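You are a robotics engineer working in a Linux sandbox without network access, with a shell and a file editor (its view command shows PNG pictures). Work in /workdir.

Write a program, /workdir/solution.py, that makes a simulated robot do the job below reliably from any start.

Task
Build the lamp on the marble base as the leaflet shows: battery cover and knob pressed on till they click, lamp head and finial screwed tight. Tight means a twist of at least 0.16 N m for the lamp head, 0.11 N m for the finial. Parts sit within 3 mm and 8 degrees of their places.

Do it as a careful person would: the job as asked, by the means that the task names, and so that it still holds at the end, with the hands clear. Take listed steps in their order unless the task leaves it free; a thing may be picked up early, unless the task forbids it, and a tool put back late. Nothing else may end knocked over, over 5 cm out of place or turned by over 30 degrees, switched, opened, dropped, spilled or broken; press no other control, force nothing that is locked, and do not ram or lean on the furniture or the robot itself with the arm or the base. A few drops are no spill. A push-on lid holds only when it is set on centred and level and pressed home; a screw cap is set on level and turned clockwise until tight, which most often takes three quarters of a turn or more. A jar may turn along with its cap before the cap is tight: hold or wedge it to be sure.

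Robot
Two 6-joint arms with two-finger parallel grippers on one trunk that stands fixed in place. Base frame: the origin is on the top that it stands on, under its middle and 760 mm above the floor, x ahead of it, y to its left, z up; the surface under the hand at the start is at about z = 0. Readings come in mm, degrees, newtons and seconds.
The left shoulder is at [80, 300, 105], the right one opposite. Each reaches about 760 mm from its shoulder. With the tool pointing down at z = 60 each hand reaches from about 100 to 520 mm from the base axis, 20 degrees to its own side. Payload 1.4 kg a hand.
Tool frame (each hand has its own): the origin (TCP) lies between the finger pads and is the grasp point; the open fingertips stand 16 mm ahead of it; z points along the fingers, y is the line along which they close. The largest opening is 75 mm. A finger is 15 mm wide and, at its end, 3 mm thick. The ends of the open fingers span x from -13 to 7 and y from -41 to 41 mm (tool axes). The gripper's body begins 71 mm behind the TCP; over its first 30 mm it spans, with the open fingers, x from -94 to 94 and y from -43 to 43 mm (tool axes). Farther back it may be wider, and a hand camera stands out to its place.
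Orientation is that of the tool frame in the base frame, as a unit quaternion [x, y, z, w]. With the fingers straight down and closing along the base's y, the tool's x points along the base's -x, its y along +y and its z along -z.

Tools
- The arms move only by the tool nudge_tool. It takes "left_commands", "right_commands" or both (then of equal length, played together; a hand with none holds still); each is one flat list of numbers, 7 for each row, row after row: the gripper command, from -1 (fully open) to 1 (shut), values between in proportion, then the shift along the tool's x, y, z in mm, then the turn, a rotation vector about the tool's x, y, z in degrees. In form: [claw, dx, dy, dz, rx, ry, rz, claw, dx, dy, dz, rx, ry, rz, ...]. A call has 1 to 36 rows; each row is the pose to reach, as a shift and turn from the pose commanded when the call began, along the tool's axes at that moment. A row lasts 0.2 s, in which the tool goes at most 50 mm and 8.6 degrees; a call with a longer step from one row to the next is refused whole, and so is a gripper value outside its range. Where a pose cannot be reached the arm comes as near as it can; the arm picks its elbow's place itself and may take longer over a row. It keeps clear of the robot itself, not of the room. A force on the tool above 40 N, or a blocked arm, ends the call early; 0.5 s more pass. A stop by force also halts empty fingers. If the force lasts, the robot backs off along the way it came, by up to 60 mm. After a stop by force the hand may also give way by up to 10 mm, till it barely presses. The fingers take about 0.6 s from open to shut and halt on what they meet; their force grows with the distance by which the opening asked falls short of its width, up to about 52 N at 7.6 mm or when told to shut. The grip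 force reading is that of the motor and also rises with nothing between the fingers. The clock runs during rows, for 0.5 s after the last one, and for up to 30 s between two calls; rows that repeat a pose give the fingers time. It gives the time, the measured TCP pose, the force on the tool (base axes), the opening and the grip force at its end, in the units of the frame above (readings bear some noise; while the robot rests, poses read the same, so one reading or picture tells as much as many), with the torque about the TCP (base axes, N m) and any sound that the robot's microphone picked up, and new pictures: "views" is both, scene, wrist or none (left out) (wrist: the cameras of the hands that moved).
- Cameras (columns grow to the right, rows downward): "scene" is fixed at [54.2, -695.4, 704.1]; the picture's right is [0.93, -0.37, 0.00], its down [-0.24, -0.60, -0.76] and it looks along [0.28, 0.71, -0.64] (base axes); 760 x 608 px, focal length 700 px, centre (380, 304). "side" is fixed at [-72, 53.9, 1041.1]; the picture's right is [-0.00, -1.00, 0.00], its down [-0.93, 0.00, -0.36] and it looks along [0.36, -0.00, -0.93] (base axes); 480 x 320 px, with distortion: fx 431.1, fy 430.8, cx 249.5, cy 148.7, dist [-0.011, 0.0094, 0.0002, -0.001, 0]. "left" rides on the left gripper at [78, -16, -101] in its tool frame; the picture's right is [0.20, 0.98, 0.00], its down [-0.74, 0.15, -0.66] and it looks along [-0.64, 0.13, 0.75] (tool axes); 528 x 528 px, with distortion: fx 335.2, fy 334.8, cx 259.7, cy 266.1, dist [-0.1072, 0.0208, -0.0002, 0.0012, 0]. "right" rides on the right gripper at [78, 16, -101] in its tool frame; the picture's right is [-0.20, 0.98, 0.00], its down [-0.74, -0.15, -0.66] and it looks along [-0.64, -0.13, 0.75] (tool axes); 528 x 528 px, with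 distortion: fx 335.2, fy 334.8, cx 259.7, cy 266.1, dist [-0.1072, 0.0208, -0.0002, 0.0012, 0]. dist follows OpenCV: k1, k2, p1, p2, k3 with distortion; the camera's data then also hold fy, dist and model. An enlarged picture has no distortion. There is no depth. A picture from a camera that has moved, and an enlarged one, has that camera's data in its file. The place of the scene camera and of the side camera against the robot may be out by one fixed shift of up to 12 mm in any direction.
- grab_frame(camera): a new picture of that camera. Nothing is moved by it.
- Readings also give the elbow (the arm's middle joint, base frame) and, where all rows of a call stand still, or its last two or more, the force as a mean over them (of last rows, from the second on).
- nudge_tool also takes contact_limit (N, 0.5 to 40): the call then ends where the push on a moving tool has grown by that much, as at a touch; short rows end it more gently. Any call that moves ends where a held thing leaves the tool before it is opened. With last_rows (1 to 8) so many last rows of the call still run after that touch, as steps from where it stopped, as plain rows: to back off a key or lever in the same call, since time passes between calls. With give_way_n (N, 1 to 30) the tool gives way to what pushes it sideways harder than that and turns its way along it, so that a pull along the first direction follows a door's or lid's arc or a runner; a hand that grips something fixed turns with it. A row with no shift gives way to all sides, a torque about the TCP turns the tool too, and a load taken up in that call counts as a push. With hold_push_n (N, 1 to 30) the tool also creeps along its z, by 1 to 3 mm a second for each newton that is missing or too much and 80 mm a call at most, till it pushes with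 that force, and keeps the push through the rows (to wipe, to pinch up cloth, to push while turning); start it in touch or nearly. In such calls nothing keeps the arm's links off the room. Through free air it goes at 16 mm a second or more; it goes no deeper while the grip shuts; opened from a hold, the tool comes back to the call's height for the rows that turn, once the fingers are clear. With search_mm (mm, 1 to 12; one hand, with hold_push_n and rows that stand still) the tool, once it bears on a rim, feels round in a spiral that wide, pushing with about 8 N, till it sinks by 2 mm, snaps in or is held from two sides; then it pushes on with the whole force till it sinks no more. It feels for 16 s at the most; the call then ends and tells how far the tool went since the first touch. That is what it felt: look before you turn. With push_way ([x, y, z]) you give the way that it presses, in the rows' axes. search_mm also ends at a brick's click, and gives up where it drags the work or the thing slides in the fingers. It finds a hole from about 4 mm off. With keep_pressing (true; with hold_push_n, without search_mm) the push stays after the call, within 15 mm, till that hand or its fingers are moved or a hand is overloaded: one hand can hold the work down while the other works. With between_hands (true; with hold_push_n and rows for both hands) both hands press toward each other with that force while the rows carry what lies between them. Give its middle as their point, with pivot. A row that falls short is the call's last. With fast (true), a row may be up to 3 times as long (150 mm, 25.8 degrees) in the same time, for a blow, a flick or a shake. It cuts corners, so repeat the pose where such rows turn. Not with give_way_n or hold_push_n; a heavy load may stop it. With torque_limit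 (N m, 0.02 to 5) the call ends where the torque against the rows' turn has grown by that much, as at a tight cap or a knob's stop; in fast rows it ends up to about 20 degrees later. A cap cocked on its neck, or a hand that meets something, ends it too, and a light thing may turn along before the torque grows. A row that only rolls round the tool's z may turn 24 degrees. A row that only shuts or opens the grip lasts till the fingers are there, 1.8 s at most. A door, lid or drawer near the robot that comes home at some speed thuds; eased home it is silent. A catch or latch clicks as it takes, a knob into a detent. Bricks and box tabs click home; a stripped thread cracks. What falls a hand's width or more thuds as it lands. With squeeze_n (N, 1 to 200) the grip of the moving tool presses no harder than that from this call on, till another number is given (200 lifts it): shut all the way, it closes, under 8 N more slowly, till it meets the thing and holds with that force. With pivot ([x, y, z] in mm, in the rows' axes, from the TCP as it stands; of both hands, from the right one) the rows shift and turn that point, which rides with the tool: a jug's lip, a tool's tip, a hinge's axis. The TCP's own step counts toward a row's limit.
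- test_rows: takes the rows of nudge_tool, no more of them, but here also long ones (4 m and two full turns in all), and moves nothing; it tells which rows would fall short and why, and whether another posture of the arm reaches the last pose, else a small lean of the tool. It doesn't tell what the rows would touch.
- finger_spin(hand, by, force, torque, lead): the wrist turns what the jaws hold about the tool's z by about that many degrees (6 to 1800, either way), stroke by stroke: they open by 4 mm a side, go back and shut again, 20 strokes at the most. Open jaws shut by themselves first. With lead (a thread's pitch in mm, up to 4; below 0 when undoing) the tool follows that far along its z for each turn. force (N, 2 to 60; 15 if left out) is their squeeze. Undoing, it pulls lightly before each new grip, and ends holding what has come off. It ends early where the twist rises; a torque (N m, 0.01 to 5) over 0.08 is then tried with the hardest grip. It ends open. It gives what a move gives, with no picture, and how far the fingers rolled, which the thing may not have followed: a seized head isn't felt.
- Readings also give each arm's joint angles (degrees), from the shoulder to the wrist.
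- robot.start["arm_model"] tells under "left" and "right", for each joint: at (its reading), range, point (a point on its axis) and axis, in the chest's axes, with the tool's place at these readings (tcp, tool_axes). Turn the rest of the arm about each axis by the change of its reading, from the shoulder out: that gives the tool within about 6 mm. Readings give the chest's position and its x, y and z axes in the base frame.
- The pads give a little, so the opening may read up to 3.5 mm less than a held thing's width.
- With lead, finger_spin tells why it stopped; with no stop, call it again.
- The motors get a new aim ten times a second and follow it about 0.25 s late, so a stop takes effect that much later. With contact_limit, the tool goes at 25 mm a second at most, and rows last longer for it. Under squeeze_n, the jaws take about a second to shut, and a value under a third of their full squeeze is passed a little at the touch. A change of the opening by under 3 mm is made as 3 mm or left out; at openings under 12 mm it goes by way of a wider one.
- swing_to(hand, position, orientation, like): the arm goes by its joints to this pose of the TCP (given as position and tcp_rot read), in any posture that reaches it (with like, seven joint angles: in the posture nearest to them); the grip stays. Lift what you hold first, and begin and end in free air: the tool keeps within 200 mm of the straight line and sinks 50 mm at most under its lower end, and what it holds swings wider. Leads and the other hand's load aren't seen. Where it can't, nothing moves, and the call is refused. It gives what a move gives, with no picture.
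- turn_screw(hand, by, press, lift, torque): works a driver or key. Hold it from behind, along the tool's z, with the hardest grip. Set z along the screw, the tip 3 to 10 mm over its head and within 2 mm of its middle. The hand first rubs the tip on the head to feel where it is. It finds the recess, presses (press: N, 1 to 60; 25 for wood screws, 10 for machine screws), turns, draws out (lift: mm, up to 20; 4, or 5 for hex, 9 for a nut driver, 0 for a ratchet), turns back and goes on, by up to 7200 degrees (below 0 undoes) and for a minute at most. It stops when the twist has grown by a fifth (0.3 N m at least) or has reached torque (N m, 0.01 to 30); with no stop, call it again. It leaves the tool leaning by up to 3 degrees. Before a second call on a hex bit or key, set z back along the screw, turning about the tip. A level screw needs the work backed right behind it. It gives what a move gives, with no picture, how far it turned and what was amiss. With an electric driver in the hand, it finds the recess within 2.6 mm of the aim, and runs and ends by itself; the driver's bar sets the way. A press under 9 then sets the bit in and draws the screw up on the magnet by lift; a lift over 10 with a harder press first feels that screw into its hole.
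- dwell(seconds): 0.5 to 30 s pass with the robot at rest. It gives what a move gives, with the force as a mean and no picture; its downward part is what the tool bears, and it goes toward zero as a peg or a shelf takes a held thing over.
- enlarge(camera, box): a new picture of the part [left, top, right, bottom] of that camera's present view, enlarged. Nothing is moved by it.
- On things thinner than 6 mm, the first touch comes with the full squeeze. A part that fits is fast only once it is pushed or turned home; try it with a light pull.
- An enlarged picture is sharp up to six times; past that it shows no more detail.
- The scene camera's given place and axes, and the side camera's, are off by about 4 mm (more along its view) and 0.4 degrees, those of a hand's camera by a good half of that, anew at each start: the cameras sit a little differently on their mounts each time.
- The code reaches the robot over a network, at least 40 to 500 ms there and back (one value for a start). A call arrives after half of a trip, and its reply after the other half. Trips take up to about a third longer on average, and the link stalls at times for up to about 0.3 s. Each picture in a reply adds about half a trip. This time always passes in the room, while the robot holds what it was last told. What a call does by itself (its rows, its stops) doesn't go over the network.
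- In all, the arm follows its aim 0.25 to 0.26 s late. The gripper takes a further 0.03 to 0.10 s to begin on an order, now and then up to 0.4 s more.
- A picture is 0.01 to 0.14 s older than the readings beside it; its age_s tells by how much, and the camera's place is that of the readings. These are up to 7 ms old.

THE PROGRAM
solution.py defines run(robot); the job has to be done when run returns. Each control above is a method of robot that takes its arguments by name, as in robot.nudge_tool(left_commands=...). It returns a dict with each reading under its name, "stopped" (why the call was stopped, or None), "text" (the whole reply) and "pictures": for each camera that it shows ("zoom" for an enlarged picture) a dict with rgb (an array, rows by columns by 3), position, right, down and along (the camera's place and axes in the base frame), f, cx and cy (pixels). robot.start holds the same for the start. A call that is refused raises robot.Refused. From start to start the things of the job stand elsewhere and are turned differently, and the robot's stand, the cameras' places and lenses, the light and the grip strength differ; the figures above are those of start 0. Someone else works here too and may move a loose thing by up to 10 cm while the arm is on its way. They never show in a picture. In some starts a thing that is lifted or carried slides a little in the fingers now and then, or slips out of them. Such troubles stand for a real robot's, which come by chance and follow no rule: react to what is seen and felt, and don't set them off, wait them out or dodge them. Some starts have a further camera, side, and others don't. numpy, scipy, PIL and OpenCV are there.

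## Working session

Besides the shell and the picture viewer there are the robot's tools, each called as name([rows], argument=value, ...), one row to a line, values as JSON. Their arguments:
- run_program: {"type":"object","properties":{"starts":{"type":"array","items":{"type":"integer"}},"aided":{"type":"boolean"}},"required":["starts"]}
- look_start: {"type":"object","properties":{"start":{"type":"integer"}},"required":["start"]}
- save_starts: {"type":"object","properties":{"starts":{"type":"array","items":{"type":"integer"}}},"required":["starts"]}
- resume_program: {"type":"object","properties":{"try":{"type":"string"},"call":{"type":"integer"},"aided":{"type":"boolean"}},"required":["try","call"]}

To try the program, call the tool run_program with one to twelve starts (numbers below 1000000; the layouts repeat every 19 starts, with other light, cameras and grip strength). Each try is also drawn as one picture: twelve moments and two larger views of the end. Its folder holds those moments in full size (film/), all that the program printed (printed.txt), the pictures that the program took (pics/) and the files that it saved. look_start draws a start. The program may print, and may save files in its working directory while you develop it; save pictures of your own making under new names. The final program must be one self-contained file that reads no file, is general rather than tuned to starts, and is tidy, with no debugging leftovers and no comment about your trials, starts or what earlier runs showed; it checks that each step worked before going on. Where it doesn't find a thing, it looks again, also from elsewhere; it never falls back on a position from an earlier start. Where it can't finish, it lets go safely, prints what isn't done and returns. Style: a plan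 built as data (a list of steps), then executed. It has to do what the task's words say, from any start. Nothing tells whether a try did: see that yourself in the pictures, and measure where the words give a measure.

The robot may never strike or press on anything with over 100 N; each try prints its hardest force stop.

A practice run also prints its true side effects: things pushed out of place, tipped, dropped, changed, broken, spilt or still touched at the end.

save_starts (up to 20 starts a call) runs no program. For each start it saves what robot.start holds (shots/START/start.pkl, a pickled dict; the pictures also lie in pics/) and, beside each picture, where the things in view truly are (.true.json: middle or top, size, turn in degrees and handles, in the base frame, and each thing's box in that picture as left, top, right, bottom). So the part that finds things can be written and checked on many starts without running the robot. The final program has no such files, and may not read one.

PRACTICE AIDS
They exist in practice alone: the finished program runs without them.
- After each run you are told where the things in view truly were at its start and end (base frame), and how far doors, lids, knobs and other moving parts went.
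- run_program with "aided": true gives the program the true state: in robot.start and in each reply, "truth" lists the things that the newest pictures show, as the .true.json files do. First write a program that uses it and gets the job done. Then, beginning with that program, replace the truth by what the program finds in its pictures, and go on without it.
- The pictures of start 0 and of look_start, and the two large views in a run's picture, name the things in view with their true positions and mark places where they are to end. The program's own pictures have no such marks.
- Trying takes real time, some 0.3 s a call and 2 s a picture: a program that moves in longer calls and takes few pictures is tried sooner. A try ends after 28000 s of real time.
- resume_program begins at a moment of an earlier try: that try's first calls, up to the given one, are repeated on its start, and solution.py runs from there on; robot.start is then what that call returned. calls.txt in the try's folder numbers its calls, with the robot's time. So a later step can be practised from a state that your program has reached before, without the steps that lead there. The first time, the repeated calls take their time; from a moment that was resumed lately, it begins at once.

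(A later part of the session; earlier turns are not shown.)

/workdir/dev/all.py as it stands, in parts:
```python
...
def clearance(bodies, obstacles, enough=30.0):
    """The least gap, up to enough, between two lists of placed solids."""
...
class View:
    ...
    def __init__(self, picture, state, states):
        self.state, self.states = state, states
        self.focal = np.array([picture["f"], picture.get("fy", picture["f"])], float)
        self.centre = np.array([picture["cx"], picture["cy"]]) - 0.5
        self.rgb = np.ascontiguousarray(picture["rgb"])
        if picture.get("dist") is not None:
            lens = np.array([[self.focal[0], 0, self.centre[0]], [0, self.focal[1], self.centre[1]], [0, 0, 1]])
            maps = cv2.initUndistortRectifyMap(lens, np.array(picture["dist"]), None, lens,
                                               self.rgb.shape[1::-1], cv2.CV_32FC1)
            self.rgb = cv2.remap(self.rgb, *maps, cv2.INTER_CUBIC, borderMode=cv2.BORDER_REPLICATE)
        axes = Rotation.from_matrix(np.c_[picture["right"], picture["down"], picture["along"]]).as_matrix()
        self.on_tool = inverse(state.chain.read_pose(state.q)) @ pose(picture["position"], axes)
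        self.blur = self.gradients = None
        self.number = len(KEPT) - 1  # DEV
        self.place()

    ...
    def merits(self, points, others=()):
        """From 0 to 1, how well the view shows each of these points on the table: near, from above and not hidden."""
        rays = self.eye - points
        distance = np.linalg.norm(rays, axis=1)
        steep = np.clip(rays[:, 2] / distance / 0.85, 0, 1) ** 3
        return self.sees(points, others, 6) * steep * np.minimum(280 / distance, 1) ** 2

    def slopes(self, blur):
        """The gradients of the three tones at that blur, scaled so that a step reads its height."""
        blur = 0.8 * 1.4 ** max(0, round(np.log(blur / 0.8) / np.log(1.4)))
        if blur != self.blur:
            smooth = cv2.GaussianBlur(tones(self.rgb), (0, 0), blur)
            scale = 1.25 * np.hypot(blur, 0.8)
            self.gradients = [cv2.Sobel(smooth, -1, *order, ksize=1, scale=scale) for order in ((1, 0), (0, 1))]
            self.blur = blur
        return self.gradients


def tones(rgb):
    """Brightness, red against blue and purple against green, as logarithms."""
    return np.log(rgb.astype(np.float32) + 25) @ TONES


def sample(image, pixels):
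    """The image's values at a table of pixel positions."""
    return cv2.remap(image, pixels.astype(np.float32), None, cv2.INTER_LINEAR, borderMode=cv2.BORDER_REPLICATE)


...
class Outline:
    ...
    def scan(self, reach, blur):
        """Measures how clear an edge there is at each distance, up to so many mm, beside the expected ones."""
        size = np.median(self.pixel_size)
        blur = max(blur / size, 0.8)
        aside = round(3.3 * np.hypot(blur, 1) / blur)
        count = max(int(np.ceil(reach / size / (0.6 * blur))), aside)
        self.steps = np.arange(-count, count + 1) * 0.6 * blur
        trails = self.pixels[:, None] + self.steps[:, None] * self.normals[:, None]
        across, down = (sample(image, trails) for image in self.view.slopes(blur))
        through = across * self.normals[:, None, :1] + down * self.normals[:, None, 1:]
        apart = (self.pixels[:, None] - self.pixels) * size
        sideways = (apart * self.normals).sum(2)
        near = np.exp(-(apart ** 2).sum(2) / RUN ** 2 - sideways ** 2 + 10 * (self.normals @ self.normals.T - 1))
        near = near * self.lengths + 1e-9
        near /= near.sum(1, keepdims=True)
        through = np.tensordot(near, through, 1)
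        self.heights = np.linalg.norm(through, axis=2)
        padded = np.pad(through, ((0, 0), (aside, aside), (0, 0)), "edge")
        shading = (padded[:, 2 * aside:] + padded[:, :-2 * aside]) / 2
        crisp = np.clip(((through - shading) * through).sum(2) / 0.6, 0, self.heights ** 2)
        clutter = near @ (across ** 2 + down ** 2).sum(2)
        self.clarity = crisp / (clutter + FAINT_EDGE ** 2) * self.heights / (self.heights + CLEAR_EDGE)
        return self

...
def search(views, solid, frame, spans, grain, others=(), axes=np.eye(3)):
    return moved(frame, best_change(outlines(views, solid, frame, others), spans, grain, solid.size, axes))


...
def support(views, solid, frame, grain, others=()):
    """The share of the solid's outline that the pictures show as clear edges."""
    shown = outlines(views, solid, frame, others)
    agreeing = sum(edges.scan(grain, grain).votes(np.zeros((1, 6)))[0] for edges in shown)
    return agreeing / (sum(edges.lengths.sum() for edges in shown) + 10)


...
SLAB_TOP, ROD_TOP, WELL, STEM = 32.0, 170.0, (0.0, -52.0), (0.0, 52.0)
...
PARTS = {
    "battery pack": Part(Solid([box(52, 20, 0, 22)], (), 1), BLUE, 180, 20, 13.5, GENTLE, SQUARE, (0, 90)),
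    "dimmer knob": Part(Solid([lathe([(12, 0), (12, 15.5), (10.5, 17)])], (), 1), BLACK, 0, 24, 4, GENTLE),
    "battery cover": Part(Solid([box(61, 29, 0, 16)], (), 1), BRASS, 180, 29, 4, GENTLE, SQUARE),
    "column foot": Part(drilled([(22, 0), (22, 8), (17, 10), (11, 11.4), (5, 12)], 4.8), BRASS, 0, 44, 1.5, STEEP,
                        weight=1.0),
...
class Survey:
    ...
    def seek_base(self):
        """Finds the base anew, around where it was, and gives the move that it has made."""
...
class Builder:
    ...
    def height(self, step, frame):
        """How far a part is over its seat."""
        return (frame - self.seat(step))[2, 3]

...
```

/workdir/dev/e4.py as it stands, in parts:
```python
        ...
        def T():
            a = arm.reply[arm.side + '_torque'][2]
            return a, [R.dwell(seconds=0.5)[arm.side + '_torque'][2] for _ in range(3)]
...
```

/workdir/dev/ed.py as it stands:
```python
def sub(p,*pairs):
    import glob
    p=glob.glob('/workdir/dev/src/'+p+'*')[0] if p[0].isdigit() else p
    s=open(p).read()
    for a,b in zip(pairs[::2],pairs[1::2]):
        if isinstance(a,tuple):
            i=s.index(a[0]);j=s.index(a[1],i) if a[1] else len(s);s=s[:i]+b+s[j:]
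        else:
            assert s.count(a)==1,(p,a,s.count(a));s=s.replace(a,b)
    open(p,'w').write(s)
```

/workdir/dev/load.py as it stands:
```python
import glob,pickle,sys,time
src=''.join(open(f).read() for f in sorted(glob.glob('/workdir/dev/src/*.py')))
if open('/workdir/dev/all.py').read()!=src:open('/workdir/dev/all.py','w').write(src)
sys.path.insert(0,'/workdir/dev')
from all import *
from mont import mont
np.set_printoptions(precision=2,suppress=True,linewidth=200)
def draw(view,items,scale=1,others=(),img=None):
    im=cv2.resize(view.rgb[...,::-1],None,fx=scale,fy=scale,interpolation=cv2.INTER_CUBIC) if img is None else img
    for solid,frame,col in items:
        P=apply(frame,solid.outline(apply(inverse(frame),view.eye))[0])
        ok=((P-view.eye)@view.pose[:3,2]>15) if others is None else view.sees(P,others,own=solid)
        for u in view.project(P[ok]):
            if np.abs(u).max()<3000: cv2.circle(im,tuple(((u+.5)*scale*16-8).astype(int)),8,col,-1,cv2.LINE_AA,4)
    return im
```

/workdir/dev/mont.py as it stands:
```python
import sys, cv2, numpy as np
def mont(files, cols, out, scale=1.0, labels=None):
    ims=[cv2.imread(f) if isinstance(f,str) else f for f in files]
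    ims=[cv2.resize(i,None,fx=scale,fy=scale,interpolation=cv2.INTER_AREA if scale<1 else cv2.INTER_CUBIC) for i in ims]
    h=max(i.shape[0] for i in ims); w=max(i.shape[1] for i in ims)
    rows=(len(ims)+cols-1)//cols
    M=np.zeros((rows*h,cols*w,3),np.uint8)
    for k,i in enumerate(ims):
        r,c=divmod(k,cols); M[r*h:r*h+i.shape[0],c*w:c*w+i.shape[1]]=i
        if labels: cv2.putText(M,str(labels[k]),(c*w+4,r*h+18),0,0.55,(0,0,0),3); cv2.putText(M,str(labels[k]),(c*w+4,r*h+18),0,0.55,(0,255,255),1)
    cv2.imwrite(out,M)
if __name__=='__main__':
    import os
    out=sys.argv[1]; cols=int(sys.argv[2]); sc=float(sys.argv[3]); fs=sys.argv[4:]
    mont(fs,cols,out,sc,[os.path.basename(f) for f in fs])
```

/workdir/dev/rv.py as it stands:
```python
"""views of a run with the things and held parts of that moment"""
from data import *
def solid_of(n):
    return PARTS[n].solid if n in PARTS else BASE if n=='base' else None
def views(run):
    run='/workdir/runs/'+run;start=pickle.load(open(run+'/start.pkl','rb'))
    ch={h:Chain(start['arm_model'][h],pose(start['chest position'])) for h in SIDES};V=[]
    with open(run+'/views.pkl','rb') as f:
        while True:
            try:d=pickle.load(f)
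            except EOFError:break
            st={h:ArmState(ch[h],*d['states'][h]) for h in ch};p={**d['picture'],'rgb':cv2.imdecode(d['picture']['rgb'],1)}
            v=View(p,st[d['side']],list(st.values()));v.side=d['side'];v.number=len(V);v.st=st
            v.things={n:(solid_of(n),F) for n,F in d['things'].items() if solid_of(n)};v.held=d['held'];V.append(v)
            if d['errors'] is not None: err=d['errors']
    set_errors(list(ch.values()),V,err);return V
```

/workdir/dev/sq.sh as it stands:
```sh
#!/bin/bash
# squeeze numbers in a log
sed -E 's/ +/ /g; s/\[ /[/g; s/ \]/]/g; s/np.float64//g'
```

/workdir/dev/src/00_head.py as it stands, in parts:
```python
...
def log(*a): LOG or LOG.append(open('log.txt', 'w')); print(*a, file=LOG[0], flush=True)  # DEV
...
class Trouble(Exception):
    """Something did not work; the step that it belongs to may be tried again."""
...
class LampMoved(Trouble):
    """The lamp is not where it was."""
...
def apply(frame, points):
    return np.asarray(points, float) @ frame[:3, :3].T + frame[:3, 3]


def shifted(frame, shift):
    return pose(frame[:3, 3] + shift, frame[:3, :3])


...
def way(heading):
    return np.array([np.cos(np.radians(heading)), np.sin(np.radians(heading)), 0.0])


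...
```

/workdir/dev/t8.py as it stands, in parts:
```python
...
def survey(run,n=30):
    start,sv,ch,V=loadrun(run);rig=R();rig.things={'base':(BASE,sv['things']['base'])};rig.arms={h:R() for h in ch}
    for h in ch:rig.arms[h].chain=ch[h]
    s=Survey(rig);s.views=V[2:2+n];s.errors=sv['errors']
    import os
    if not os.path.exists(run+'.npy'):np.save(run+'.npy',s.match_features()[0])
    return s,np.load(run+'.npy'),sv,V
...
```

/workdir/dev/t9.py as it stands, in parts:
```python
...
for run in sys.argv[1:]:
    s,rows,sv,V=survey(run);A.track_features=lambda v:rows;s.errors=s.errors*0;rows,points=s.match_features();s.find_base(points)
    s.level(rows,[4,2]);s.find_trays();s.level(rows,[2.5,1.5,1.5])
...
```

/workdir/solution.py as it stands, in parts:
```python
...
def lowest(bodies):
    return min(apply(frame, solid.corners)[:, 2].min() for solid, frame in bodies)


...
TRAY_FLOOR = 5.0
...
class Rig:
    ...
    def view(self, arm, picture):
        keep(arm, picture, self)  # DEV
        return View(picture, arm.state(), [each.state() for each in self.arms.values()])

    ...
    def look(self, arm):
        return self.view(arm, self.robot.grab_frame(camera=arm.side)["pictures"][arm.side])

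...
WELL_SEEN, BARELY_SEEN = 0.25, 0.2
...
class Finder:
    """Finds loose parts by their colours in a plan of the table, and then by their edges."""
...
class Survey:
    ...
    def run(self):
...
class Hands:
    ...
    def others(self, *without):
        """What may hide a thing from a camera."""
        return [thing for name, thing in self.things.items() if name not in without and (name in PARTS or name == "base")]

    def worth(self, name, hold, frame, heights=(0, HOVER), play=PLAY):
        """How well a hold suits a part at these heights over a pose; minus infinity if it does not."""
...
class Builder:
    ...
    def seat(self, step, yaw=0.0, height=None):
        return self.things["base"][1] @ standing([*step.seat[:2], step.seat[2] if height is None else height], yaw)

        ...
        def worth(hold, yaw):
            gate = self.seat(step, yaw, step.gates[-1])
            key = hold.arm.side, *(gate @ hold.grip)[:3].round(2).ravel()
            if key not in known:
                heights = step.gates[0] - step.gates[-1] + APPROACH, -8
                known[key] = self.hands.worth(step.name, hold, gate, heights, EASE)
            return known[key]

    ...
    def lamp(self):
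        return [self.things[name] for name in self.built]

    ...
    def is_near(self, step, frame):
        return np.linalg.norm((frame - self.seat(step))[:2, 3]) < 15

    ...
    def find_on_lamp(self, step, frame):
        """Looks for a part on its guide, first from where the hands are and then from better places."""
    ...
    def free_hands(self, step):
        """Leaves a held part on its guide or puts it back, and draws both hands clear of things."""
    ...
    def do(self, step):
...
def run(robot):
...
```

```bash
cd /workdir/dev && ls ../runs | tail -20; for s in 114 115 116 117 118 122 130; do echo == $s; grep -E "TROUBLE" ../runs/020_start$s/log.txt | cut -c1-150; tail -1 ../runs/020_start$s/calls.txt | cut -c1-100; done
```

```text
016_start15
016_start3
016_start4
017_start11
017_start14
017_start15
017_start2
017_start3
017_start4
017_start9
018_start15
019_start15
020_start114
020_start115
020_start116
020_start117
020_start118
020_start122
020_start130
021_start15
== 114
785 1870.6 s nudge_tool
== 115
TROUBLE the clear block is not where it was ['    hold.arm.glide(shifted(self.locate(hold.arm, name, 7) @ hold.grip, 1.5 * UP))', '  File "solution.py
TROUBLE the lamp head is not where it was ['    hold.arm.settle(self.locate(hold.arm, name, 2) @ hold.grip, PAD, (1.3, 1.2, 1.5, 2))', '  File "soluti
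750 1970.4 s nudge_tool
== 116
TROUBLE the fingers missed the battery pack ['    self.close(name, hold)', '  File "solution.py", line 1533, in close']
890 2466.9 s nudge_tool
== 117
TROUBLE the battery pack is not where it was ['    hold.arm.glide(shifted(self.locate(hold.arm, name, 7) @ hold.grip, 1.5 * UP))', '  File "solution.p
TROUBLE no grip takes the battery pack to its seat ['    hold, yaw = self.fetch(step)', '  File "solution.py", line 1688, in fetch']
TROUBLE no grip takes the battery pack to its seat ['    hold, yaw = self.fetch(step)', '  File "solution.py", line 1688, in fetch']
TROUBLE no grip takes the battery pack to its seat ['    hold, yaw = self.fetch(step)', '  File "solution.py", line 1688, in fetch']
104 272.9 s nudge_tool
== 118
TROUBLE the diffuser tube is not where it was ['    hold.arm.settle(self.locate(hold.arm, name, 2) @ hold.grip, PAD, (1.3, 1.2, 1.5, 2))', '  File "so
TROUBLE the left arm does not reach [394. -54. 284.] ['    self.rig.reach(arm, above @ inverse(arm.load[1]))', '  File "solution.py", line 1150, in re
TROUBLE the diffuser tube is not where it was ['    hold.arm.settle(self.locate(hold.arm, name, 2) @ hold.grip, PAD, (1.3, 1.2, 1.5, 2))', '  File "so
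TROUBLE the diffuser tube does not go on ['    self.enter(hold, step, yaw)', '  File "solution.py", line 1768, in enter']
758 1669.7 s nudge_tool
== 122
TROUBLE the right arm does not reach [ 479. -279.   39.] ['    hold.arm.glide(shifted(self.locate(hold.arm, name, 7) @ hold.grip, 1.5 * UP))', '  File
938 2330.7 s nudge_tool
== 130
TROUBLE the right arm was stopped: stopped in row 6 (right hand): the held thing left the tool; the commanded pose is now the measured one ['    self.
TROUBLE the right arm was stopped: stopped in row 6 (right hand): the held thing left the tool; the commanded pose is now the measured one ['    self.
TROUBLE the right arm was stopped: stopped in row 6 (right hand): the held thing left the tool; the commanded pose is now the measured one ['    self.
TROUBLE the green block is not in the fingers as it should be ['    self.measure(arm, step)', '  File "solution.py", line 1732, in measure']
TROUBLE the left arm does not reach [392.  -7. 305.] ['    self.rig.reach(arm, above @ inverse(arm.load[1]))', '  File "solution.py", line 1150, in re
TROUBLE the left arm was stopped: it did not follow ['    self.send([*commands, commands[-1]], **options)', '  File "solution.py", line 741, in send']
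TROUBLE a thing is not in the picture ['  File "solution.py", line 1722, in sight', '  File "solution.py", line 575, in relate']
TROUBLE a thing is not in the picture ['  File "solution.py", line 1722, in sight', '  File "solution.py", line 575, in relate']
668 1600.5 s nudge_tool
```

```bash
cd /workdir/dev && cat > p_.py <<'E'
from ed import sub
sub('80','tight=0.21, squeeze=19','tight=0.16, squeeze=20','tight=0.17, squeeze=26','tight=0.11, squeeze=26')
E
python3 p_.py; cat data.py | head -30; sed -n 1,60p src/10_solids.py; grep -n "DEV" src/00_head.py
```

```text
from load import *
import all as A
A.log=lambda *a:None
def loadrun(run,calib=True):
    run='/workdir/runs/'+run
    start=pickle.load(open(run+'/start.pkl','rb'))
    try:sv=pickle.load(open(run+'/survey.pkl','rb'))
    except Exception: sv=None
    ch={h:Chain(start['arm_model'][h],pose(start['chest position'])) for h in('left','right')};V=[]
    with open(run+'/views.pkl','rb') as f:
        while True:
            try:d=pickle.load(f)
            except EOFError:break
            if run.split('/')[-1][:3]=='009':d['states']={h:(q,sl/np.maximum([.135,0,0,0,.09,.07],1e-9),o) for h,(q,sl,o) in d['states'].items()}
            st={h:ArmState(ch[h],*d['states'][h]) for h in ch};p={**d['picture'],'rgb':cv2.imdecode(d['picture']['rgb'],1)}
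            v=View(p,st[d['side']],list(st.values()));v.side=d['side'];v.truth=d['truth'];v.picture=p;V.append(v)
            if d['errors'] is not None: err=d['errors']
    for k,r in RUNS.items():
        if run.endswith('/'+r) and calib:sv['errors'],sv['things']=pickle.load(open(f'/workdir/dev/cal/{k}.pkl','rb'))
    if calib:set_errors(list(ch.values()),V,sv['errors'] if sv else err)
    return start,sv,ch,V
def crop(v,c,w,items,size=400,others=None):
    u=v.project(np.array(c,float));h=w/2*v.focal[0]/np.linalg.norm(c-v.eye);s=size/2/h
    M=np.array([[s,0,size/2-s*u[0]],[0,s,size/2-s*u[1]]]);im=cv2.warpAffine(np.ascontiguousarray(v.rgb[...,::-1]),M,(size,size),flags=cv2.INTER_CUBIC)
    for solid,frame,col in items:
        P=apply(frame,solid.outline(apply(inverse(frame),v.eye))[0])
        if others is not None:P=P[v.sees(P,others,own=solid)]
        for p in v.project(P)@M[:,:2].T+M[:,2]:
            if np.abs(p).max()<3000:cv2.circle(im,tuple((p*16).astype(int)),12,col,-1,cv2.LINE_AA,4)
    return im


# ---------------------------------------------------------------- solid models

def circle(radius, z, sides=48, centre=(0, 0)):
    angles = 2 * np.pi * np.arange(sides) / sides
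    return np.c_[centre[0] + radius * np.cos(angles), centre[1] + radius * np.sin(angles), np.full(sides, z)]


def lathe(profile, sides=48, centre=(0, 0)):
    """The corners of a body turned from (radius, z) pairs."""
    return np.vstack([circle(radius, z, sides, centre) for radius, z in profile])


def oblong(length, width, z, centre=(0, 0)):
    corners = [(1, 1), (-1, 1), (-1, -1), (1, -1)]
    return np.array([[centre[0] + a * length / 2, centre[1] + b * width / 2, z] for a, b in corners])


def box(length, width, bottom, top, centre=(0, 0)):
    return np.vstack([oblong(length, width, bottom, centre), oblong(length, width, top, centre)])


class Solid:
    """Convex pieces, with sample points on their edges and on the rims of their holes.

    With a window, given by its radius and its height, the first piece is hollow and open at the top."""

    def __init__(self, pieces, rims=(), spacing=1.5, faint_above=np.inf, window=None):
        self.corners, self.window = np.vstack(pieces), window
        self.radius = np.linalg.norm(self.corners[:, :2], axis=1).max()
        self.height = self.corners[:, 2].max()
        self.size = np.linalg.norm(self.corners, axis=1).mean()
        self.faces, edges = [], []
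        for corners in pieces:
            hull = ConvexHull(corners)
            self.faces.append(np.unique(hull.equations.round(5), axis=0))
            for face, neighbours in enumerate(hull.neighbors):
                for opposite, other in enumerate(neighbours):
                    normals = hull.equations[[face, other], :3]
                    if other > face and normals[0] @ normals[1] < 0.9999:
                        start, end = corners[np.delete(hull.simplices[face], opposite)]
                        forward = np.cross(*normals) @ (end - start) > 0
                        edges.append((start, end, *(normals if forward else normals[::-1])))
        for rim, normal in rims:
            for start, end, facing in zip(rim, np.roll(rim, 1, axis=0), np.broadcast_to(normal, rim.shape)):
                edges.append((start, end, facing, np.zeros(3)))
        samples = []
        for start, end, left, right in edges:
            count = max(1, round(np.linalg.norm(end - start) / spacing))
            samples += [(start + (end - start) * (k + 0.5) / count, (end - start) / count, left, right)
                        for k in range(count)]
        self.points, self.runs, self.left, self.right = np.array(samples).transpose(1, 0, 2)
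        self.sharp, self.plain = (self.left * self.right).sum(1) < 0.93, self.points[:, 2] < faint_above
        probes = np.vstack([self.corners, self.points])
        self.probes = probes[np.unique(np.rint(probes / 4), axis=0, return_index=True)[1]]
        self.middle = (self.corners.min(0) + self.corners.max(0)) / 2
        self.bound = np.linalg.norm(self.corners - self.middle, axis=1).max()

    def outline(self, eye):
16:import pickle, time, traceback  # DEV
17:np.set_printoptions(precision=2, suppress=True, linewidth=220)  # DEV
18:LOG, KEPT = [], []  # DEV
19:def log(*a): LOG or LOG.append(open('log.txt', 'w')); print(*a, file=LOG[0], flush=True)  # DEV
20:def keep(arm, picture, rig): KEPT.append(1); open('views.pkl', 'ab').write(pickle.dumps(dict(side=arm.side, picture={**picture, 'rgb': cv2.imencode('.png', picture['rgb'])[1]}, states={s: (a.q, a.slack, a.opening) for s, a in rig.arms.items()}, truth=arm.reply.get('truth'), errors=getattr(rig, 'errors', None), things={n: f for n, (_, f) in getattr(rig, 'things', {}).items()}, held={s: a.load and a.load[1] for s, a in rig.arms.items()}))); log('  picture', len(KEPT) - 1, arm.side)  # DEV
104:def show(view, items):  # DEV
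105:    im = view.rgb[..., ::-1].copy()  # DEV
106:    for (solid, frame), colour in zip(items, [(0, 255, 0)] + [(0, 0, 255)] * 20):  # DEV
107:        points = apply(frame, solid.outline(apply(inverse(frame), view.eye))[0])  # DEV
108:        for u in view.project(points[view.sees(points, items, own=solid)]): cv2.circle(im, tuple((u * 16).astype(int)), 12, colour, -1, cv2.LINE_AA, 4)  # DEV
109:    cv2.imwrite(f'v{view.number:03d}.jpg', im)  # DEV
```

```bash
cd /workdir/dev && cat load.py; cat > t40.py <<'E'
from rv import *
import sys
rng=np.random.default_rng(0);R=[]
for s in (114,115,116,118,122,130):
    V=views(f'020_start{s}');T=next(v.things for v in V if len(v.things)>10)
    for v in V[12:34]:
        for n,(so,F) in T.items():
            if n=='base':continue
            oth=[t for m,t in T.items() if m!=n]
            for fake in (0,1):
                G=shifted(F,rng.uniform(30,80)*way(rng.uniform(0,360))) if fake else F
                if fake and clearance([(so,G)],oth)<2:continue
                m=v.merits(apply(G,so.probes[::3]),oth).mean()
                if m>0.45:
                    H=search([v],so,G,[2,2,0,0,0,0],1,oth)
                    R.append((n,fake,m,support([v],so,H,1.0,oth)))
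for n in PARTS:
    a=[r[3] for r in R if r[0]==n and not r[1]];b=[r[3] for r in R if r[0]==n and r[1]]
    if a and b:print(f'{n:15s}',len(a),np.percentile(a,[0,10,50]).round(2),len(b),np.percentile(b,[50,90,100]).round(2))
E
OMP_NUM_THREADS=1 python3 t40.py
```

```text
import glob,pickle,sys,time
src=''.join(open(f).read() for f in sorted(glob.glob('/workdir/dev/src/*.py')))
if open('/workdir/dev/all.py').read()!=src:open('/workdir/dev/all.py','w').write(src)
sys.path.insert(0,'/workdir/dev')
from all import *
from mont import mont
np.set_printoptions(precision=2,suppress=True,linewidth=200)
def draw(view,items,scale=1,others=(),img=None):
    im=cv2.resize(view.rgb[...,::-1],None,fx=scale,fy=scale,interpolation=cv2.INTER_CUBIC) if img is None else img
    for solid,frame,col in items:
        P=apply(frame,solid.outline(apply(inverse(frame),view.eye))[0])
        ok=((P-view.eye)@view.pose[:3,2]>15) if others is None else view.sees(P,others,own=solid)
        for u in view.project(P[ok]):
            if np.abs(u).max()<3000: cv2.circle(im,tuple(((u+.5)*scale*16-8).astype(int)),8,col,-1,cv2.LINE_AA,4)
    return im
battery pack    21 [0.61 0.65 0.74] 12 [0.05 0.11 0.12]
dimmer knob     17 [0.36 0.37 0.51] 14 [0.07 0.16 0.2 ]
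battery cover   28 [0.52 0.66 0.77] 14 [0.09 0.19 0.25]
column foot     20 [0.69 0.71 0.81] 15 [0.05 0.12 0.22]
clear block     13 [0.38 0.45 0.51] 7 [0.05 0.09 0.11]
amber block     12 [0.51 0.54 0.61] 9 [0.04 0.07 0.09]
green block     23 [0.47 0.49 0.53] 14 [0.05 0.12 0.14]
first ring      19 [0.6  0.68 0.74] 15 [0.05 0.12 0.15]
second ring     13 [0.52 0.64 0.73] 15 [0.07 0.14 0.23]
third ring      18 [0.6  0.64 0.69] 12 [0.03 0.07 0.1 ]
red bead        17 [0.51 0.56 0.64] 11 [0.05 0.08 0.13]
lamp head       17 [0.55 0.6  0.65] 11 [0.08 0.12 0.14]
diffuser tube   19 [0.71 0.76 0.8 ] 17 [0.06 0.09 0.11]
lampshade       10 [0.15 0.62 0.73] 6 [0.08 0.13 0.15]
finial          23 [0.54 0.56 0.65] 15 [0.06 0.1  0.14]
```

```bash
cd /workdir/dev && sed -n 21,45p src/00_head.py && cat > p_.py <<'E'
from ed import sub
sub('00',('class LampMoved','\n\n\n'),'''class Moved(Trouble):
    """Things are not where they were."""

    def __init__(self, *names):
        super().__init__(f"no longer in its place: {', '.join(names)}")
        self.names = list(names)''')
sub('58','WELL_SEEN, BARELY_SEEN = 0.25, 0.2','SURELY_SEEN, WELL_SEEN, BARELY_SEEN = 0.35, 0.25, 0.2',
'def find(self, names, toppled=False):','def find(self, names, least, toppled=False):',
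'if name and sure > WELL_SEEN and','if name and sure > least and',
'def floor_under(things, points):','''def hiders(things, name):
    """What may hide a part from a camera."""
    return [thing for other, thing in things.items() if other != name and (other in PARTS or other == "base")]


def strayed(things, views):
    """The parts on the table that the views ought to show where they are thought to be, and do not."""
    gone = []
    for name in (name for name in PARTS if name in things and lowest([things[name]]) < 2 * TRAY_FLOOR):
        (solid, frame), others = things[name], hiders(things, name)
        if good := [view for view in views if view.merits(apply(frame, solid.probes[::3]), others).mean() > 0.45]:
            if support(good, solid, search(good, solid, frame, [2, 2, 0, 0, 0, 0], 1.0, others), 1.0, others) < BARELY_SEEN:
                gone.append(name)
            log('    review', name, round(support(good, solid, search(good, solid, frame, [2, 2, 0, 0, 0, 0], 1.0, others), 1.0, others), 2))  # DEV
    return gone


def floor_under(things, points):''')
sub('60','self.rig, self.views = rig, []','self.rig, self.views, self.last_seen = rig, [], {}',
'raise LampMoved("the marble base is not in sight")','raise Moved("base")',
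('    def seek(self, names, place):','        arms = sorted('),'''    def forget(self, names):
        self.last_seen.update({name: self.rig.things.pop(name)[1] for name in names if name in self.rig.things})
        return names

    def seek(self, names):
        """Finds parts anew, and others that have strayed: around where the first was, and failing that all over the table."""
        things, views, names = self.rig.things, [], self.forget(names)
        place = self.last_seen.get(names[0], things["left tray"][1])[:3, 3]
''',
('            names = Finder(things, views).find(names, toppled=True)','    def run(self):'),'''            names = Finder(things, views).find(names + self.forget(strayed(things, views)), WELL_SEEN, toppled=True)
            if not names:
                return

''',
('        if missing := Finder(things, self.views)',''),'''        if missing := Finder(things, self.views).find(PARTS, SURELY_SEEN):
            self.seek(missing)
''')
sub('70',('    def others(self, *without):','    def worth('),'',
'in self.others(name):','in hiders(self.things, name):',
'self.things[name][1], self.others(name)','self.things[name][1], hiders(self.things, name)',
'PARTS[name].solid, self.others(name), 0.0','PARTS[name].solid, hiders(self.things, name), 0.0',
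'self.rig, self.things, self.hold = rig, rig.things, None','self.rig, self.things, self.hold, self.doubted = rig, rig.things, None, set()',
'    def straddle(self','''    def review(self, arm, name):
        """Makes sure that the parts around one are still in their places; each is doubted only once."""
        if gone := [other for other in strayed(self.things, [self.rig.look(arm)]) if other not in {name, *self.doubted}]:
            self.doubted.update(gone)
            raise Moved(*gone)

    def straddle(self''',
'''tool, *later)
''','''tool, *later)
        self.review(hold.arm, name)
''')
sub('80','raise LampMoved("the lamp is not where it was")','raise Moved("base")',
'self.built, self.eyes, self.last_seen = ["base"], [], None','self.built, self.eyes = ["base"], []',
'''onto its guide, to its seat."""
''','''onto its guide, to its seat."""
        if step.name not in self.things:
            raise Trouble(f"the {step.name} is not in sight")
''',
('        """Frees the hands and finds the part again','    def do(self'),'''        """Frees the hands and finds again what has moved, and the part, on the lamp or on the table."""
        self.free_hands(step)
        if isinstance(trouble, Moved):
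            if trouble.names != ["base"]:
                self.survey.seek(trouble.names)
                return
            move = self.survey.seek_base()
            self.things.update({name: (solid, move @ frame) for name, (solid, frame) in zip(self.built, self.lamp())})
        frame = self.things[step.name][1] if step.name in self.things else self.survey.last_seen.get(step.name)
        if frame is None or not (self.is_near(step, frame) and self.find_on_lamp(step, frame)):
            self.survey.seek([step.name])

''')
E
python3 p_.py && python3 build.py full && python3 -m pyflakes ../solution.py; grep -n "others(" src/*.py; grep -h "  found" ../runs/020_*/log.txt | awk '{print $NF, $2,$3}' | sort -n | head -8
```

```text
UP = np.array([0.0, 0.0, 1.0])


class Trouble(Exception):
    """Something did not work; the step that it belongs to may be tried again."""


class Stopped(Trouble):
    """A move ended early."""


class LampMoved(Trouble):
    """The lamp is not where it was."""


# ---------------------------------------------------------------- geometry

def turn(vector):
    """The rotation matrix of a rotation vector."""
    return cv2.Rodrigues(np.radians(np.asarray(vector, float)))[0]


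def turn_of(matrix):
    """The rotation vector of a rotation matrix or a pose."""
    return Rotation.from_matrix(matrix[:3, :3]).as_rotvec(degrees=True)
2155 lines
0.33 clear block
0.37 clear block
0.37 clear block
0.37 dimmer knob
0.39 clear block
0.41 dimmer knob
0.42 clear block
0.44 green block
python3.13: No module named pyflakes
```

```bash
cd /workdir/dev && cat > undef.py <<'E'
import symtable,builtins,ast,sys,re
src=open('/workdir/solution.py').read();top=symtable.symtable(src,'s','exec')
G={s.get_name() for s in top.get_symbols() if s.is_assigned() or s.is_imported() or s.is_namespace()}|set(dir(builtins))
def walk(t):
    for s in t.get_symbols():
        if s.is_global() and s.is_referenced() and s.get_name() not in G:print('undefined',t.get_name(),s.get_name())
    for c in t.get_children():walk(c)
walk(top)
tree=ast.parse(src)
for n in ast.walk(tree):
    if isinstance(n,(ast.FunctionDef,ast.ClassDef)) and len(re.findall(r'\b'+n.name+r'\b',src))<2:print('unused',n.name)
for g in G-set(dir(builtins)):
    if len(re.findall(r'\b'+g+r'\b',src))<2:print('unused',g)
E
python3 undef.py; cat > t41.py <<'E'
from rv import *
V=views('020_start115');T=dict(next(v.things for v in V if len(v.things)>10))
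A.log=print
t=time.time();print(strayed(T,V[12:34]),time.time()-t)
E
OMP_NUM_THREADS=1 python3 t41.py | tr '\n' ' '
```

```text
undefined restore CK
unused restore
unused __len__
unused __getattr__
unused restore
unused base64
    review battery pack 0.69     review dimmer knob 0.65     review battery cover 0.76     review column foot 0.76     review clear block 0.48     review amber block 0.6     review green block 0.55     review first ring 0.75     review second ring 0.75     review third ring 0.71     review red bead 0.57     review lamp head 0.67     review diffuser tube 0.82     review lampshade 0.72     review finial 0.69 [] 3.159768581390381 
```

```bash
cd /workdir/dev && cat > p_.py <<'E'
from ed import sub
sub('60',('        if missing := Finder(things, self.views)',''),'''        finder = Finder(things, self.views)
        if doubtful := finder.find(PARTS, SURELY_SEEN):
            finder.find(doubtful, BARELY_SEEN)
            self.seek(doubtful)
''')
E
python3 p_.py && python3 build.py full
```

```text
2157 lines
```

run_program(starts=[119,120,121,123,124,125,126,127,128,129,131,132])

```text
start 119: the simulator could not run this start; take another

start 120: the simulator could not run this start; take another

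start 121: the simulator could not run this start; take another

start 123: the simulator could not run this start; take another

start 124: the simulator could not run this start; take another

start 125: the simulator could not run this start; take another

start 126: the simulator could not run this start; take another

start 127: the simulator could not run this start; take another

start 128: the simulator could not run this start; take another

start 129: the simulator could not run this start; take another

start 131: the simulator could not run this start; take another

start 132: the simulator could not run this start; take another
```

```bash
ls -lt /workdir/runs | head -8; df -h /workdir /tmp | cat; free -g; du -sh /workdir/runs; ps aux --sort=-rss | head -5 | cut -c1-160
```

```text
total 292
drwxr-xr-x 4 agent agent 4096 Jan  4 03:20 022_start121
drwxr-xr-x 4 agent agent 4096 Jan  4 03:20 022_start129
drwxr-xr-x 4 agent agent 4096 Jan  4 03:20 022_start119
drwxr-xr-x 4 agent agent 4096 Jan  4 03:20 022_start124
drwxr-xr-x 4 agent agent 4096 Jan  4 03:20 022_start132
drwxr-xr-x 4 agent agent 4096 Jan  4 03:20 022_start128
drwxr-xr-x 4 agent agent 4096 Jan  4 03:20 022_start127
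Filesystem      Size  Used Avail Use% Mounted on
/dev/vda        252G  4.4G   77G   6% /
/dev/vda        252G  4.4G   77G   6% /
               total        used        free      shared  buff/cache   available
Mem:               3           0           3           0           0           3
Swap:              0           0           0
2.9G	/workdir/runs
USER       PID %CPU %MEM    VSZ   RSS TTY      STAT START   TIME COMMAND
root         1  0.4  0.3  69408 15008 ?        S<Ll Jan03   1:44 /process_api --firecracker-init --addr 0.0.0.0:2024 --max-ws-buffer-size 32768 --block-local-co
agent    13151  0.0  0.1   7112  4236 ?        R    03:39   0:00 ps aux --sort=-rss
agent    13153  0.0  0.0   7696  3360 ?        S    03:39   0:00 cut -c1-160
```

```bash
cd /workdir/runs; for d in 022_*; do echo $d $(ls $d | tr '\n' ' ' | cut -c1-100) $(grep -c picture $d/log.txt) $(stat -c %y $d/log.txt | cut -c12-19); tail -1 $d/log.txt | cut -c1-100; done; dmesg 2>/dev/null | tail -5; free -m
```

```text
022_start119 log.txt pics printed.txt solution.py start.pkl views.pkl 36 03:38:51
 [ 0.47  1.32 -3.2  -2.23 -0.13  0.89  0.12  1.18 -0.2  -0.18 -0.16 -0.01 -1.29 -0.21  0.33  0.05  0
022_start120 log.txt pics printed.txt solution.py start.pkl views.pkl 36 03:30:21
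 [ 0.44  1.43 -2.16  2.84 -0.89  3.1  -0.46  1.3   1.81 -0.17 -0.08  0.01 -0.44 -1.82  0.88  0.04  0
022_start121 log.txt pics printed.txt solution.py start.pkl views.pkl 36 03:38:59
 [ 1.83  0.99 -2.74 -1.73 -0.63  0.45 -1.05  0.5   3.11 -0.22 -0.15 -0.   -4.2  -3.45  0.32 -0.14  0
022_start123 log.txt pics printed.txt solution.py start.pkl views.pkl 36 03:29:07
     follow short [-0.41 -0.26 -0.   -0.23 -0.01 -0.1 ] ways [-1. -1.  1. -1.  1. -1.] weight 0.0
022_start124 log.txt pics printed.txt solution.py start.pkl views.pkl 36 03:30:21
 [-0.67  1.15 -1.46  4.91  1.79 -4.35 -2.4   1.23  3.11  0.    0.01 -0.05  1.21  1.73 -2.49 -0.2   0
022_start125 log.txt pics printed.txt solution.py start.pkl views.pkl 36 03:29:58
 [ 0.84  1.31 -2.83  0.5   1.75  2.14  0.26 -0.5   0.31 -0.18 -0.28  0.02 -0.21  0.46 -2.18 -0.14 -0
022_start126 log.txt pics printed.txt solution.py start.pkl views.pkl 36 03:27:50
 [-1.75  0.65 -1.5   2.   -1.15  1.07 -3.21  0.81 -1.65 -0.06 -0.13 -0.    1.52 -2.51 -0.12 -0.05  0
022_start127 log.txt pics printed.txt solution.py start.pkl views.pkl 36 03:30:34
 [ 1.38  1.04 -3.81 -0.66  2.19 -0.49 -0.68 -0.38 -1.69 -0.01  0.01  0.   -1.69 -1.33  0.92  0.07  0
022_start128 log.txt pics printed.txt solution.py start.pkl views.pkl 36 03:30:35
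 [ 0.33  1.06 -1.72  1.06  0.71 -1.11  2.42  2.35 -2.75  0.18 -0.2  -0.03  0.13  1.98  2.44 -0.07 -0
022_start129 log.txt pics printed.txt solution.py start.pkl views.pkl 36 03:28:19
     follow short [ 0.01 -0.38 -0.03  0.01 -0.29  0.1 ] ways [-1. -1.  1. -1.  1. -1.] weight 0.0
022_start131 log.txt pics printed.txt solution.py start.pkl views.pkl 36 03:38:50
 [ 0.14  0.54 -1.93  0.76  1.02  3.51 -2.54 -1.25  1.15 -0.01  0.16  0.04  0.63 -0.46  1.1  -0.13  0
022_start132 log.txt pics printed.txt solution.py start.pkl views.pkl 36 03:28:47
     follow short [-0.29 -0.12  0.23  0.28  0.01 -0.1 ] ways [-1. -1.  1. -1.  1. -1.] weight 0.0
               total        used        free      shared  buff/cache   available
Mem:            3984         321        3716          13         141        3662
Swap:              0           0           0
```

```bash
cd /workdir/dev; grep -n "slopes\|\.blur\|gradients" src/*.py | cut -c1-120; cat > p_.py <<'E'
from ed import sub
sub('30','        self.blur = self.gradients = None\n','',
('    def slopes(self, blur):','def tones('),'''    def slopes(self, pixels, blur):
        """The gradients of the three tones at a table of pixel positions, scaled so that a step reads its height."""
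        blur = 0.8 * 1.4 ** max(0, round(np.log(blur / 0.8) / np.log(1.4)))
        size, border = np.array(self.rgb.shape[1::-1]), 4 * blur + 3
        left, top = np.clip(pixels.min((0, 1)) - border, 0, size - 2).astype(int)
        right, bottom = np.clip(pixels.max((0, 1)) + border, 2, size).astype(int)
        smooth = cv2.GaussianBlur(tones(self.rgb[top:bottom, left:right]), (0, 0), blur)
        return [sample(cv2.Sobel(smooth, -1, *order, ksize=1, scale=1.25 * np.hypot(blur, 0.8)), pixels - [left, top])
                for order in ((1, 0), (0, 1))]


''')
sub('35','(sample(image, trails) for image in self.view.slopes(blur))','self.view.slopes(trails, blur)')
E
python3 p_.py; sed -i 's/^rig=Rig/A.log=lambda *a:a[0]=="  found" and print(*a)\nrig=Rig/' t42.py; OMP_NUM_THREADS=1 python3 t42.py; sed -n 1,20p src/00_head.py | cut -c1-150
```

```text
src/30_view.py:23:        self.blur = self.gradients = None
src/30_view.py:62:    def slopes(self, blur):
src/30_view.py:63:        """The gradients of the three tones at that blur, scaled so that a step reads its height."""
src/30_view.py:65:        if blur != self.blur:
src/30_view.py:68:            self.gradients = [cv2.Sobel(smooth, -1, *order, ksize=1, scale=scale) for order in ((1, 0)
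src/30_view.py:69:            self.blur = blur
src/30_view.py:70:        return self.gradients
src/35_fit.py:49:        across, down = (sample(image, trails) for image in self.view.slopes(blur))
import 87 87 1
views 127 124 1
match 202 182 25
base 451 203 49
level 451 179 55
trays 451 193 68
level 451 179 81
finder 451 213 83
  found diffuser tube [233.77 116.64   5.65] 0 0 0.77
  found column foot [ 273.16 -262.04    4.56] 0 1 0.77
  found first ring [ 383.03 -198.19    5.21] 0 1 0.73
  found lampshade [413.55 231.52   5.54] 5 0 0.73
  found second ring [ 329.99 -228.57    5.08] 0 0 0.72
  found battery cover [300.71 140.19   4.13] 93 1 0.72
  found third ring [ 257.89 -202.85    5.33] 0 0 0.72
  found red bead [ 490.06 -353.85    4.84] 0 1 0.61
  found battery pack [263.06 250.49   4.72] 126 0 0.61
  found dimmer knob [301.12 346.47  -0.64] 0 0 0.6
  found amber block [ 502.78 -181.03    5.19] 4 0 0.58
  found finial [196.31 254.32   4.92] 0 0 0.56
  found green block [ 441.35 -210.96    5.3 ] 34 0 0.54
  found lamp head [ 527.88 -266.63   28.02] -59 102 0.51
  found clear block [ 360.72 -417.24    0.69] 23 0 0.44
[]
found 451 226 167
"""Builds the column lamp of the leaflet on its marble base.

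Lengths are in mm and angles in degrees. A pose is a 4 x 4 matrix in the base frame.
"""
import contextlib
import copy
import functools
import itertools
from dataclasses import dataclass

import cv2
import numpy as np
from scipy.spatial import ConvexHull
from scipy.spatial.transform import Rotation

import pickle, time, traceback  # DEV
np.set_printoptions(precision=2, suppress=True, linewidth=220)  # DEV
LOG, KEPT = [], []  # DEV
def log(*a): LOG or LOG.append(open('log.txt', 'w')); print(*a, file=LOG[0], flush=True)  # DEV
def keep(arm, picture, rig): KEPT.append(1); open('views.pkl', 'ab').write(pickle.dumps(dict(side=arm.side, picture={**picture, 'rgb': cv2.imencode('.
```

```bash
cd /workdir/dev; cat > p_.py <<'E'
from ed import sub
sub('60','low = points[np.abs(points[:, 2] - SLAB_TOP) < 16]','low = np.unique(points[np.abs(points[:, 2] - SLAB_TOP) < 16], axis=0)','if len(low) < 20:','if len(low) < 6:')
E
grep -h "^base" ../runs/02[02]_*/log.txt | ./sq.sh | cut -c1-120; sed -i 's/^def mem.*/def mem(s):print(s,[l.split()[1] for l in open("\/proc\/self\/status") if l[:5] in ("VmHWM","VmRSS")],round(time.process_time()),flush=True);open("\/proc\/self\/clear_refs","w").write("5")/; s/s.find_base(points)/s.find_base(points[::3])/' t42.py;  OMP_NUM_THREADS=1 python3 t42.py | grep -v "  found"
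```

```text
base [407.55 40.6 -7.55] 476 [413.55 43.6 -7.55] [0. 0. 4.61] 0.6705863139160514
base [331.53 58.02 -4.91] 325 [331.53 59.02 -4.91] [0. 0. -4.61] 0.6652266542180053
base [403.41 65.7 -4.01] 480 [405.41 72.7 -4.01] [0. 0. 4.54] 0.6627397258260045
base [388.64 20.58 -9.91] 516 [394.64 23.58 -9.91] [0. 0. -5.7] 0.6356947970550368
base [393.99 -48.53 -8.36] 550 [399.99 -53.53 -8.36] [0. 0. 0.] 0.6495005072583379
base [406.44 -40.93 -0.24] 513 [414.44 -35.93 -0.24] [0. 0. -2.3] 0.6780916135348652
base [396.72 -30.21 -5.16] 704 [400.72 -23.21 -5.16] [0. 0. 0.] 0.6549257118554327
base [403.14 -20.74 -6.34] 656 [411.14 -23.74 -6.34] [0. 0. 5.7] 0.6579028918762309
base [390.2 25.75 -6.58] 404 [394.2 30.75 -6.58] [0. 0. 6.91] 0.6518737018206014
base [384.87 53.14 -5.69] 468 [386.87 62.14 -5.69] [0. 0. -1.15] 0.6411140217459674
base [375.83 115.42 -5.84] 355 [375.83 128.42 -5.84] [0. 0. 8.] 0.6620415604838091
base [382.07 -48.26 -7.31] 478 [388.07 -47.26 -7.31] [0. 0. 0.] 0.6383910824478765
base [415.38 23.16 -6.24] 544 [423.38 30.16 -6.24] [0. 0. 4.61] 0.6726516507089916
base [398.03 -3.91 -5.54] 512 [398.03 3.09 -5.54] [0. 0. -5.7] 0.6562128359995463
base [394.8 -79.91 -3.44] 481 [392.8 -82.91 -3.44] [0. 0. 6.91] 0.659898300137917
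base [417.11 -37.26 -7.23] 419 [419.11 -34.26 -9.23] [0. 0. 6.85] 0.6467516130154496
base [395.64 -2.96 -7.84] 583 [399.64 6.04 -7.84] [0. 0. 4.61] 0.6677508195950206
base [419.49 26.45 -2.42] 469 [423.49 31.45 -2.42] [0. 0. 5.7] 0.6598278815176775
base [371.56 -5.63 -3.52] 524 [375.56 -0.63 -3.52] [0. 0. -8.] 0.6717077904736937
import ['89664', '89664'] 1
views ['130656', '127800'] 1
match ['207260', '193024'] 26
base ['207368', '206508'] 49
level ['220524', '200548'] 54
trays ['200900', '200900'] 68
level ['266296', '186688'] 81
finder ['218388', '218388'] 83
[]
found ['232312', '232312'] 168
```

```bash
cd /workdir/dev; cat > p_.py <<'E'
from ed import sub
sub('60','low = np.unique(points[np.abs(points[:, 2] - SLAB_TOP) < 16], axis=0)','low = points[np.abs(points[:, 2] - SLAB_TOP) < 16]','if len(low) < 6:','if len(low) < 20:')
E
python3 p_.py 2>/dev/null; grep -n "low = \|len(low)" src/60_survey.py; python3 build.py full
```

```text
51:        low = points[np.abs(points[:, 2] - SLAB_TOP) < 16]
52:        if len(low) < 20:
2156 lines
```

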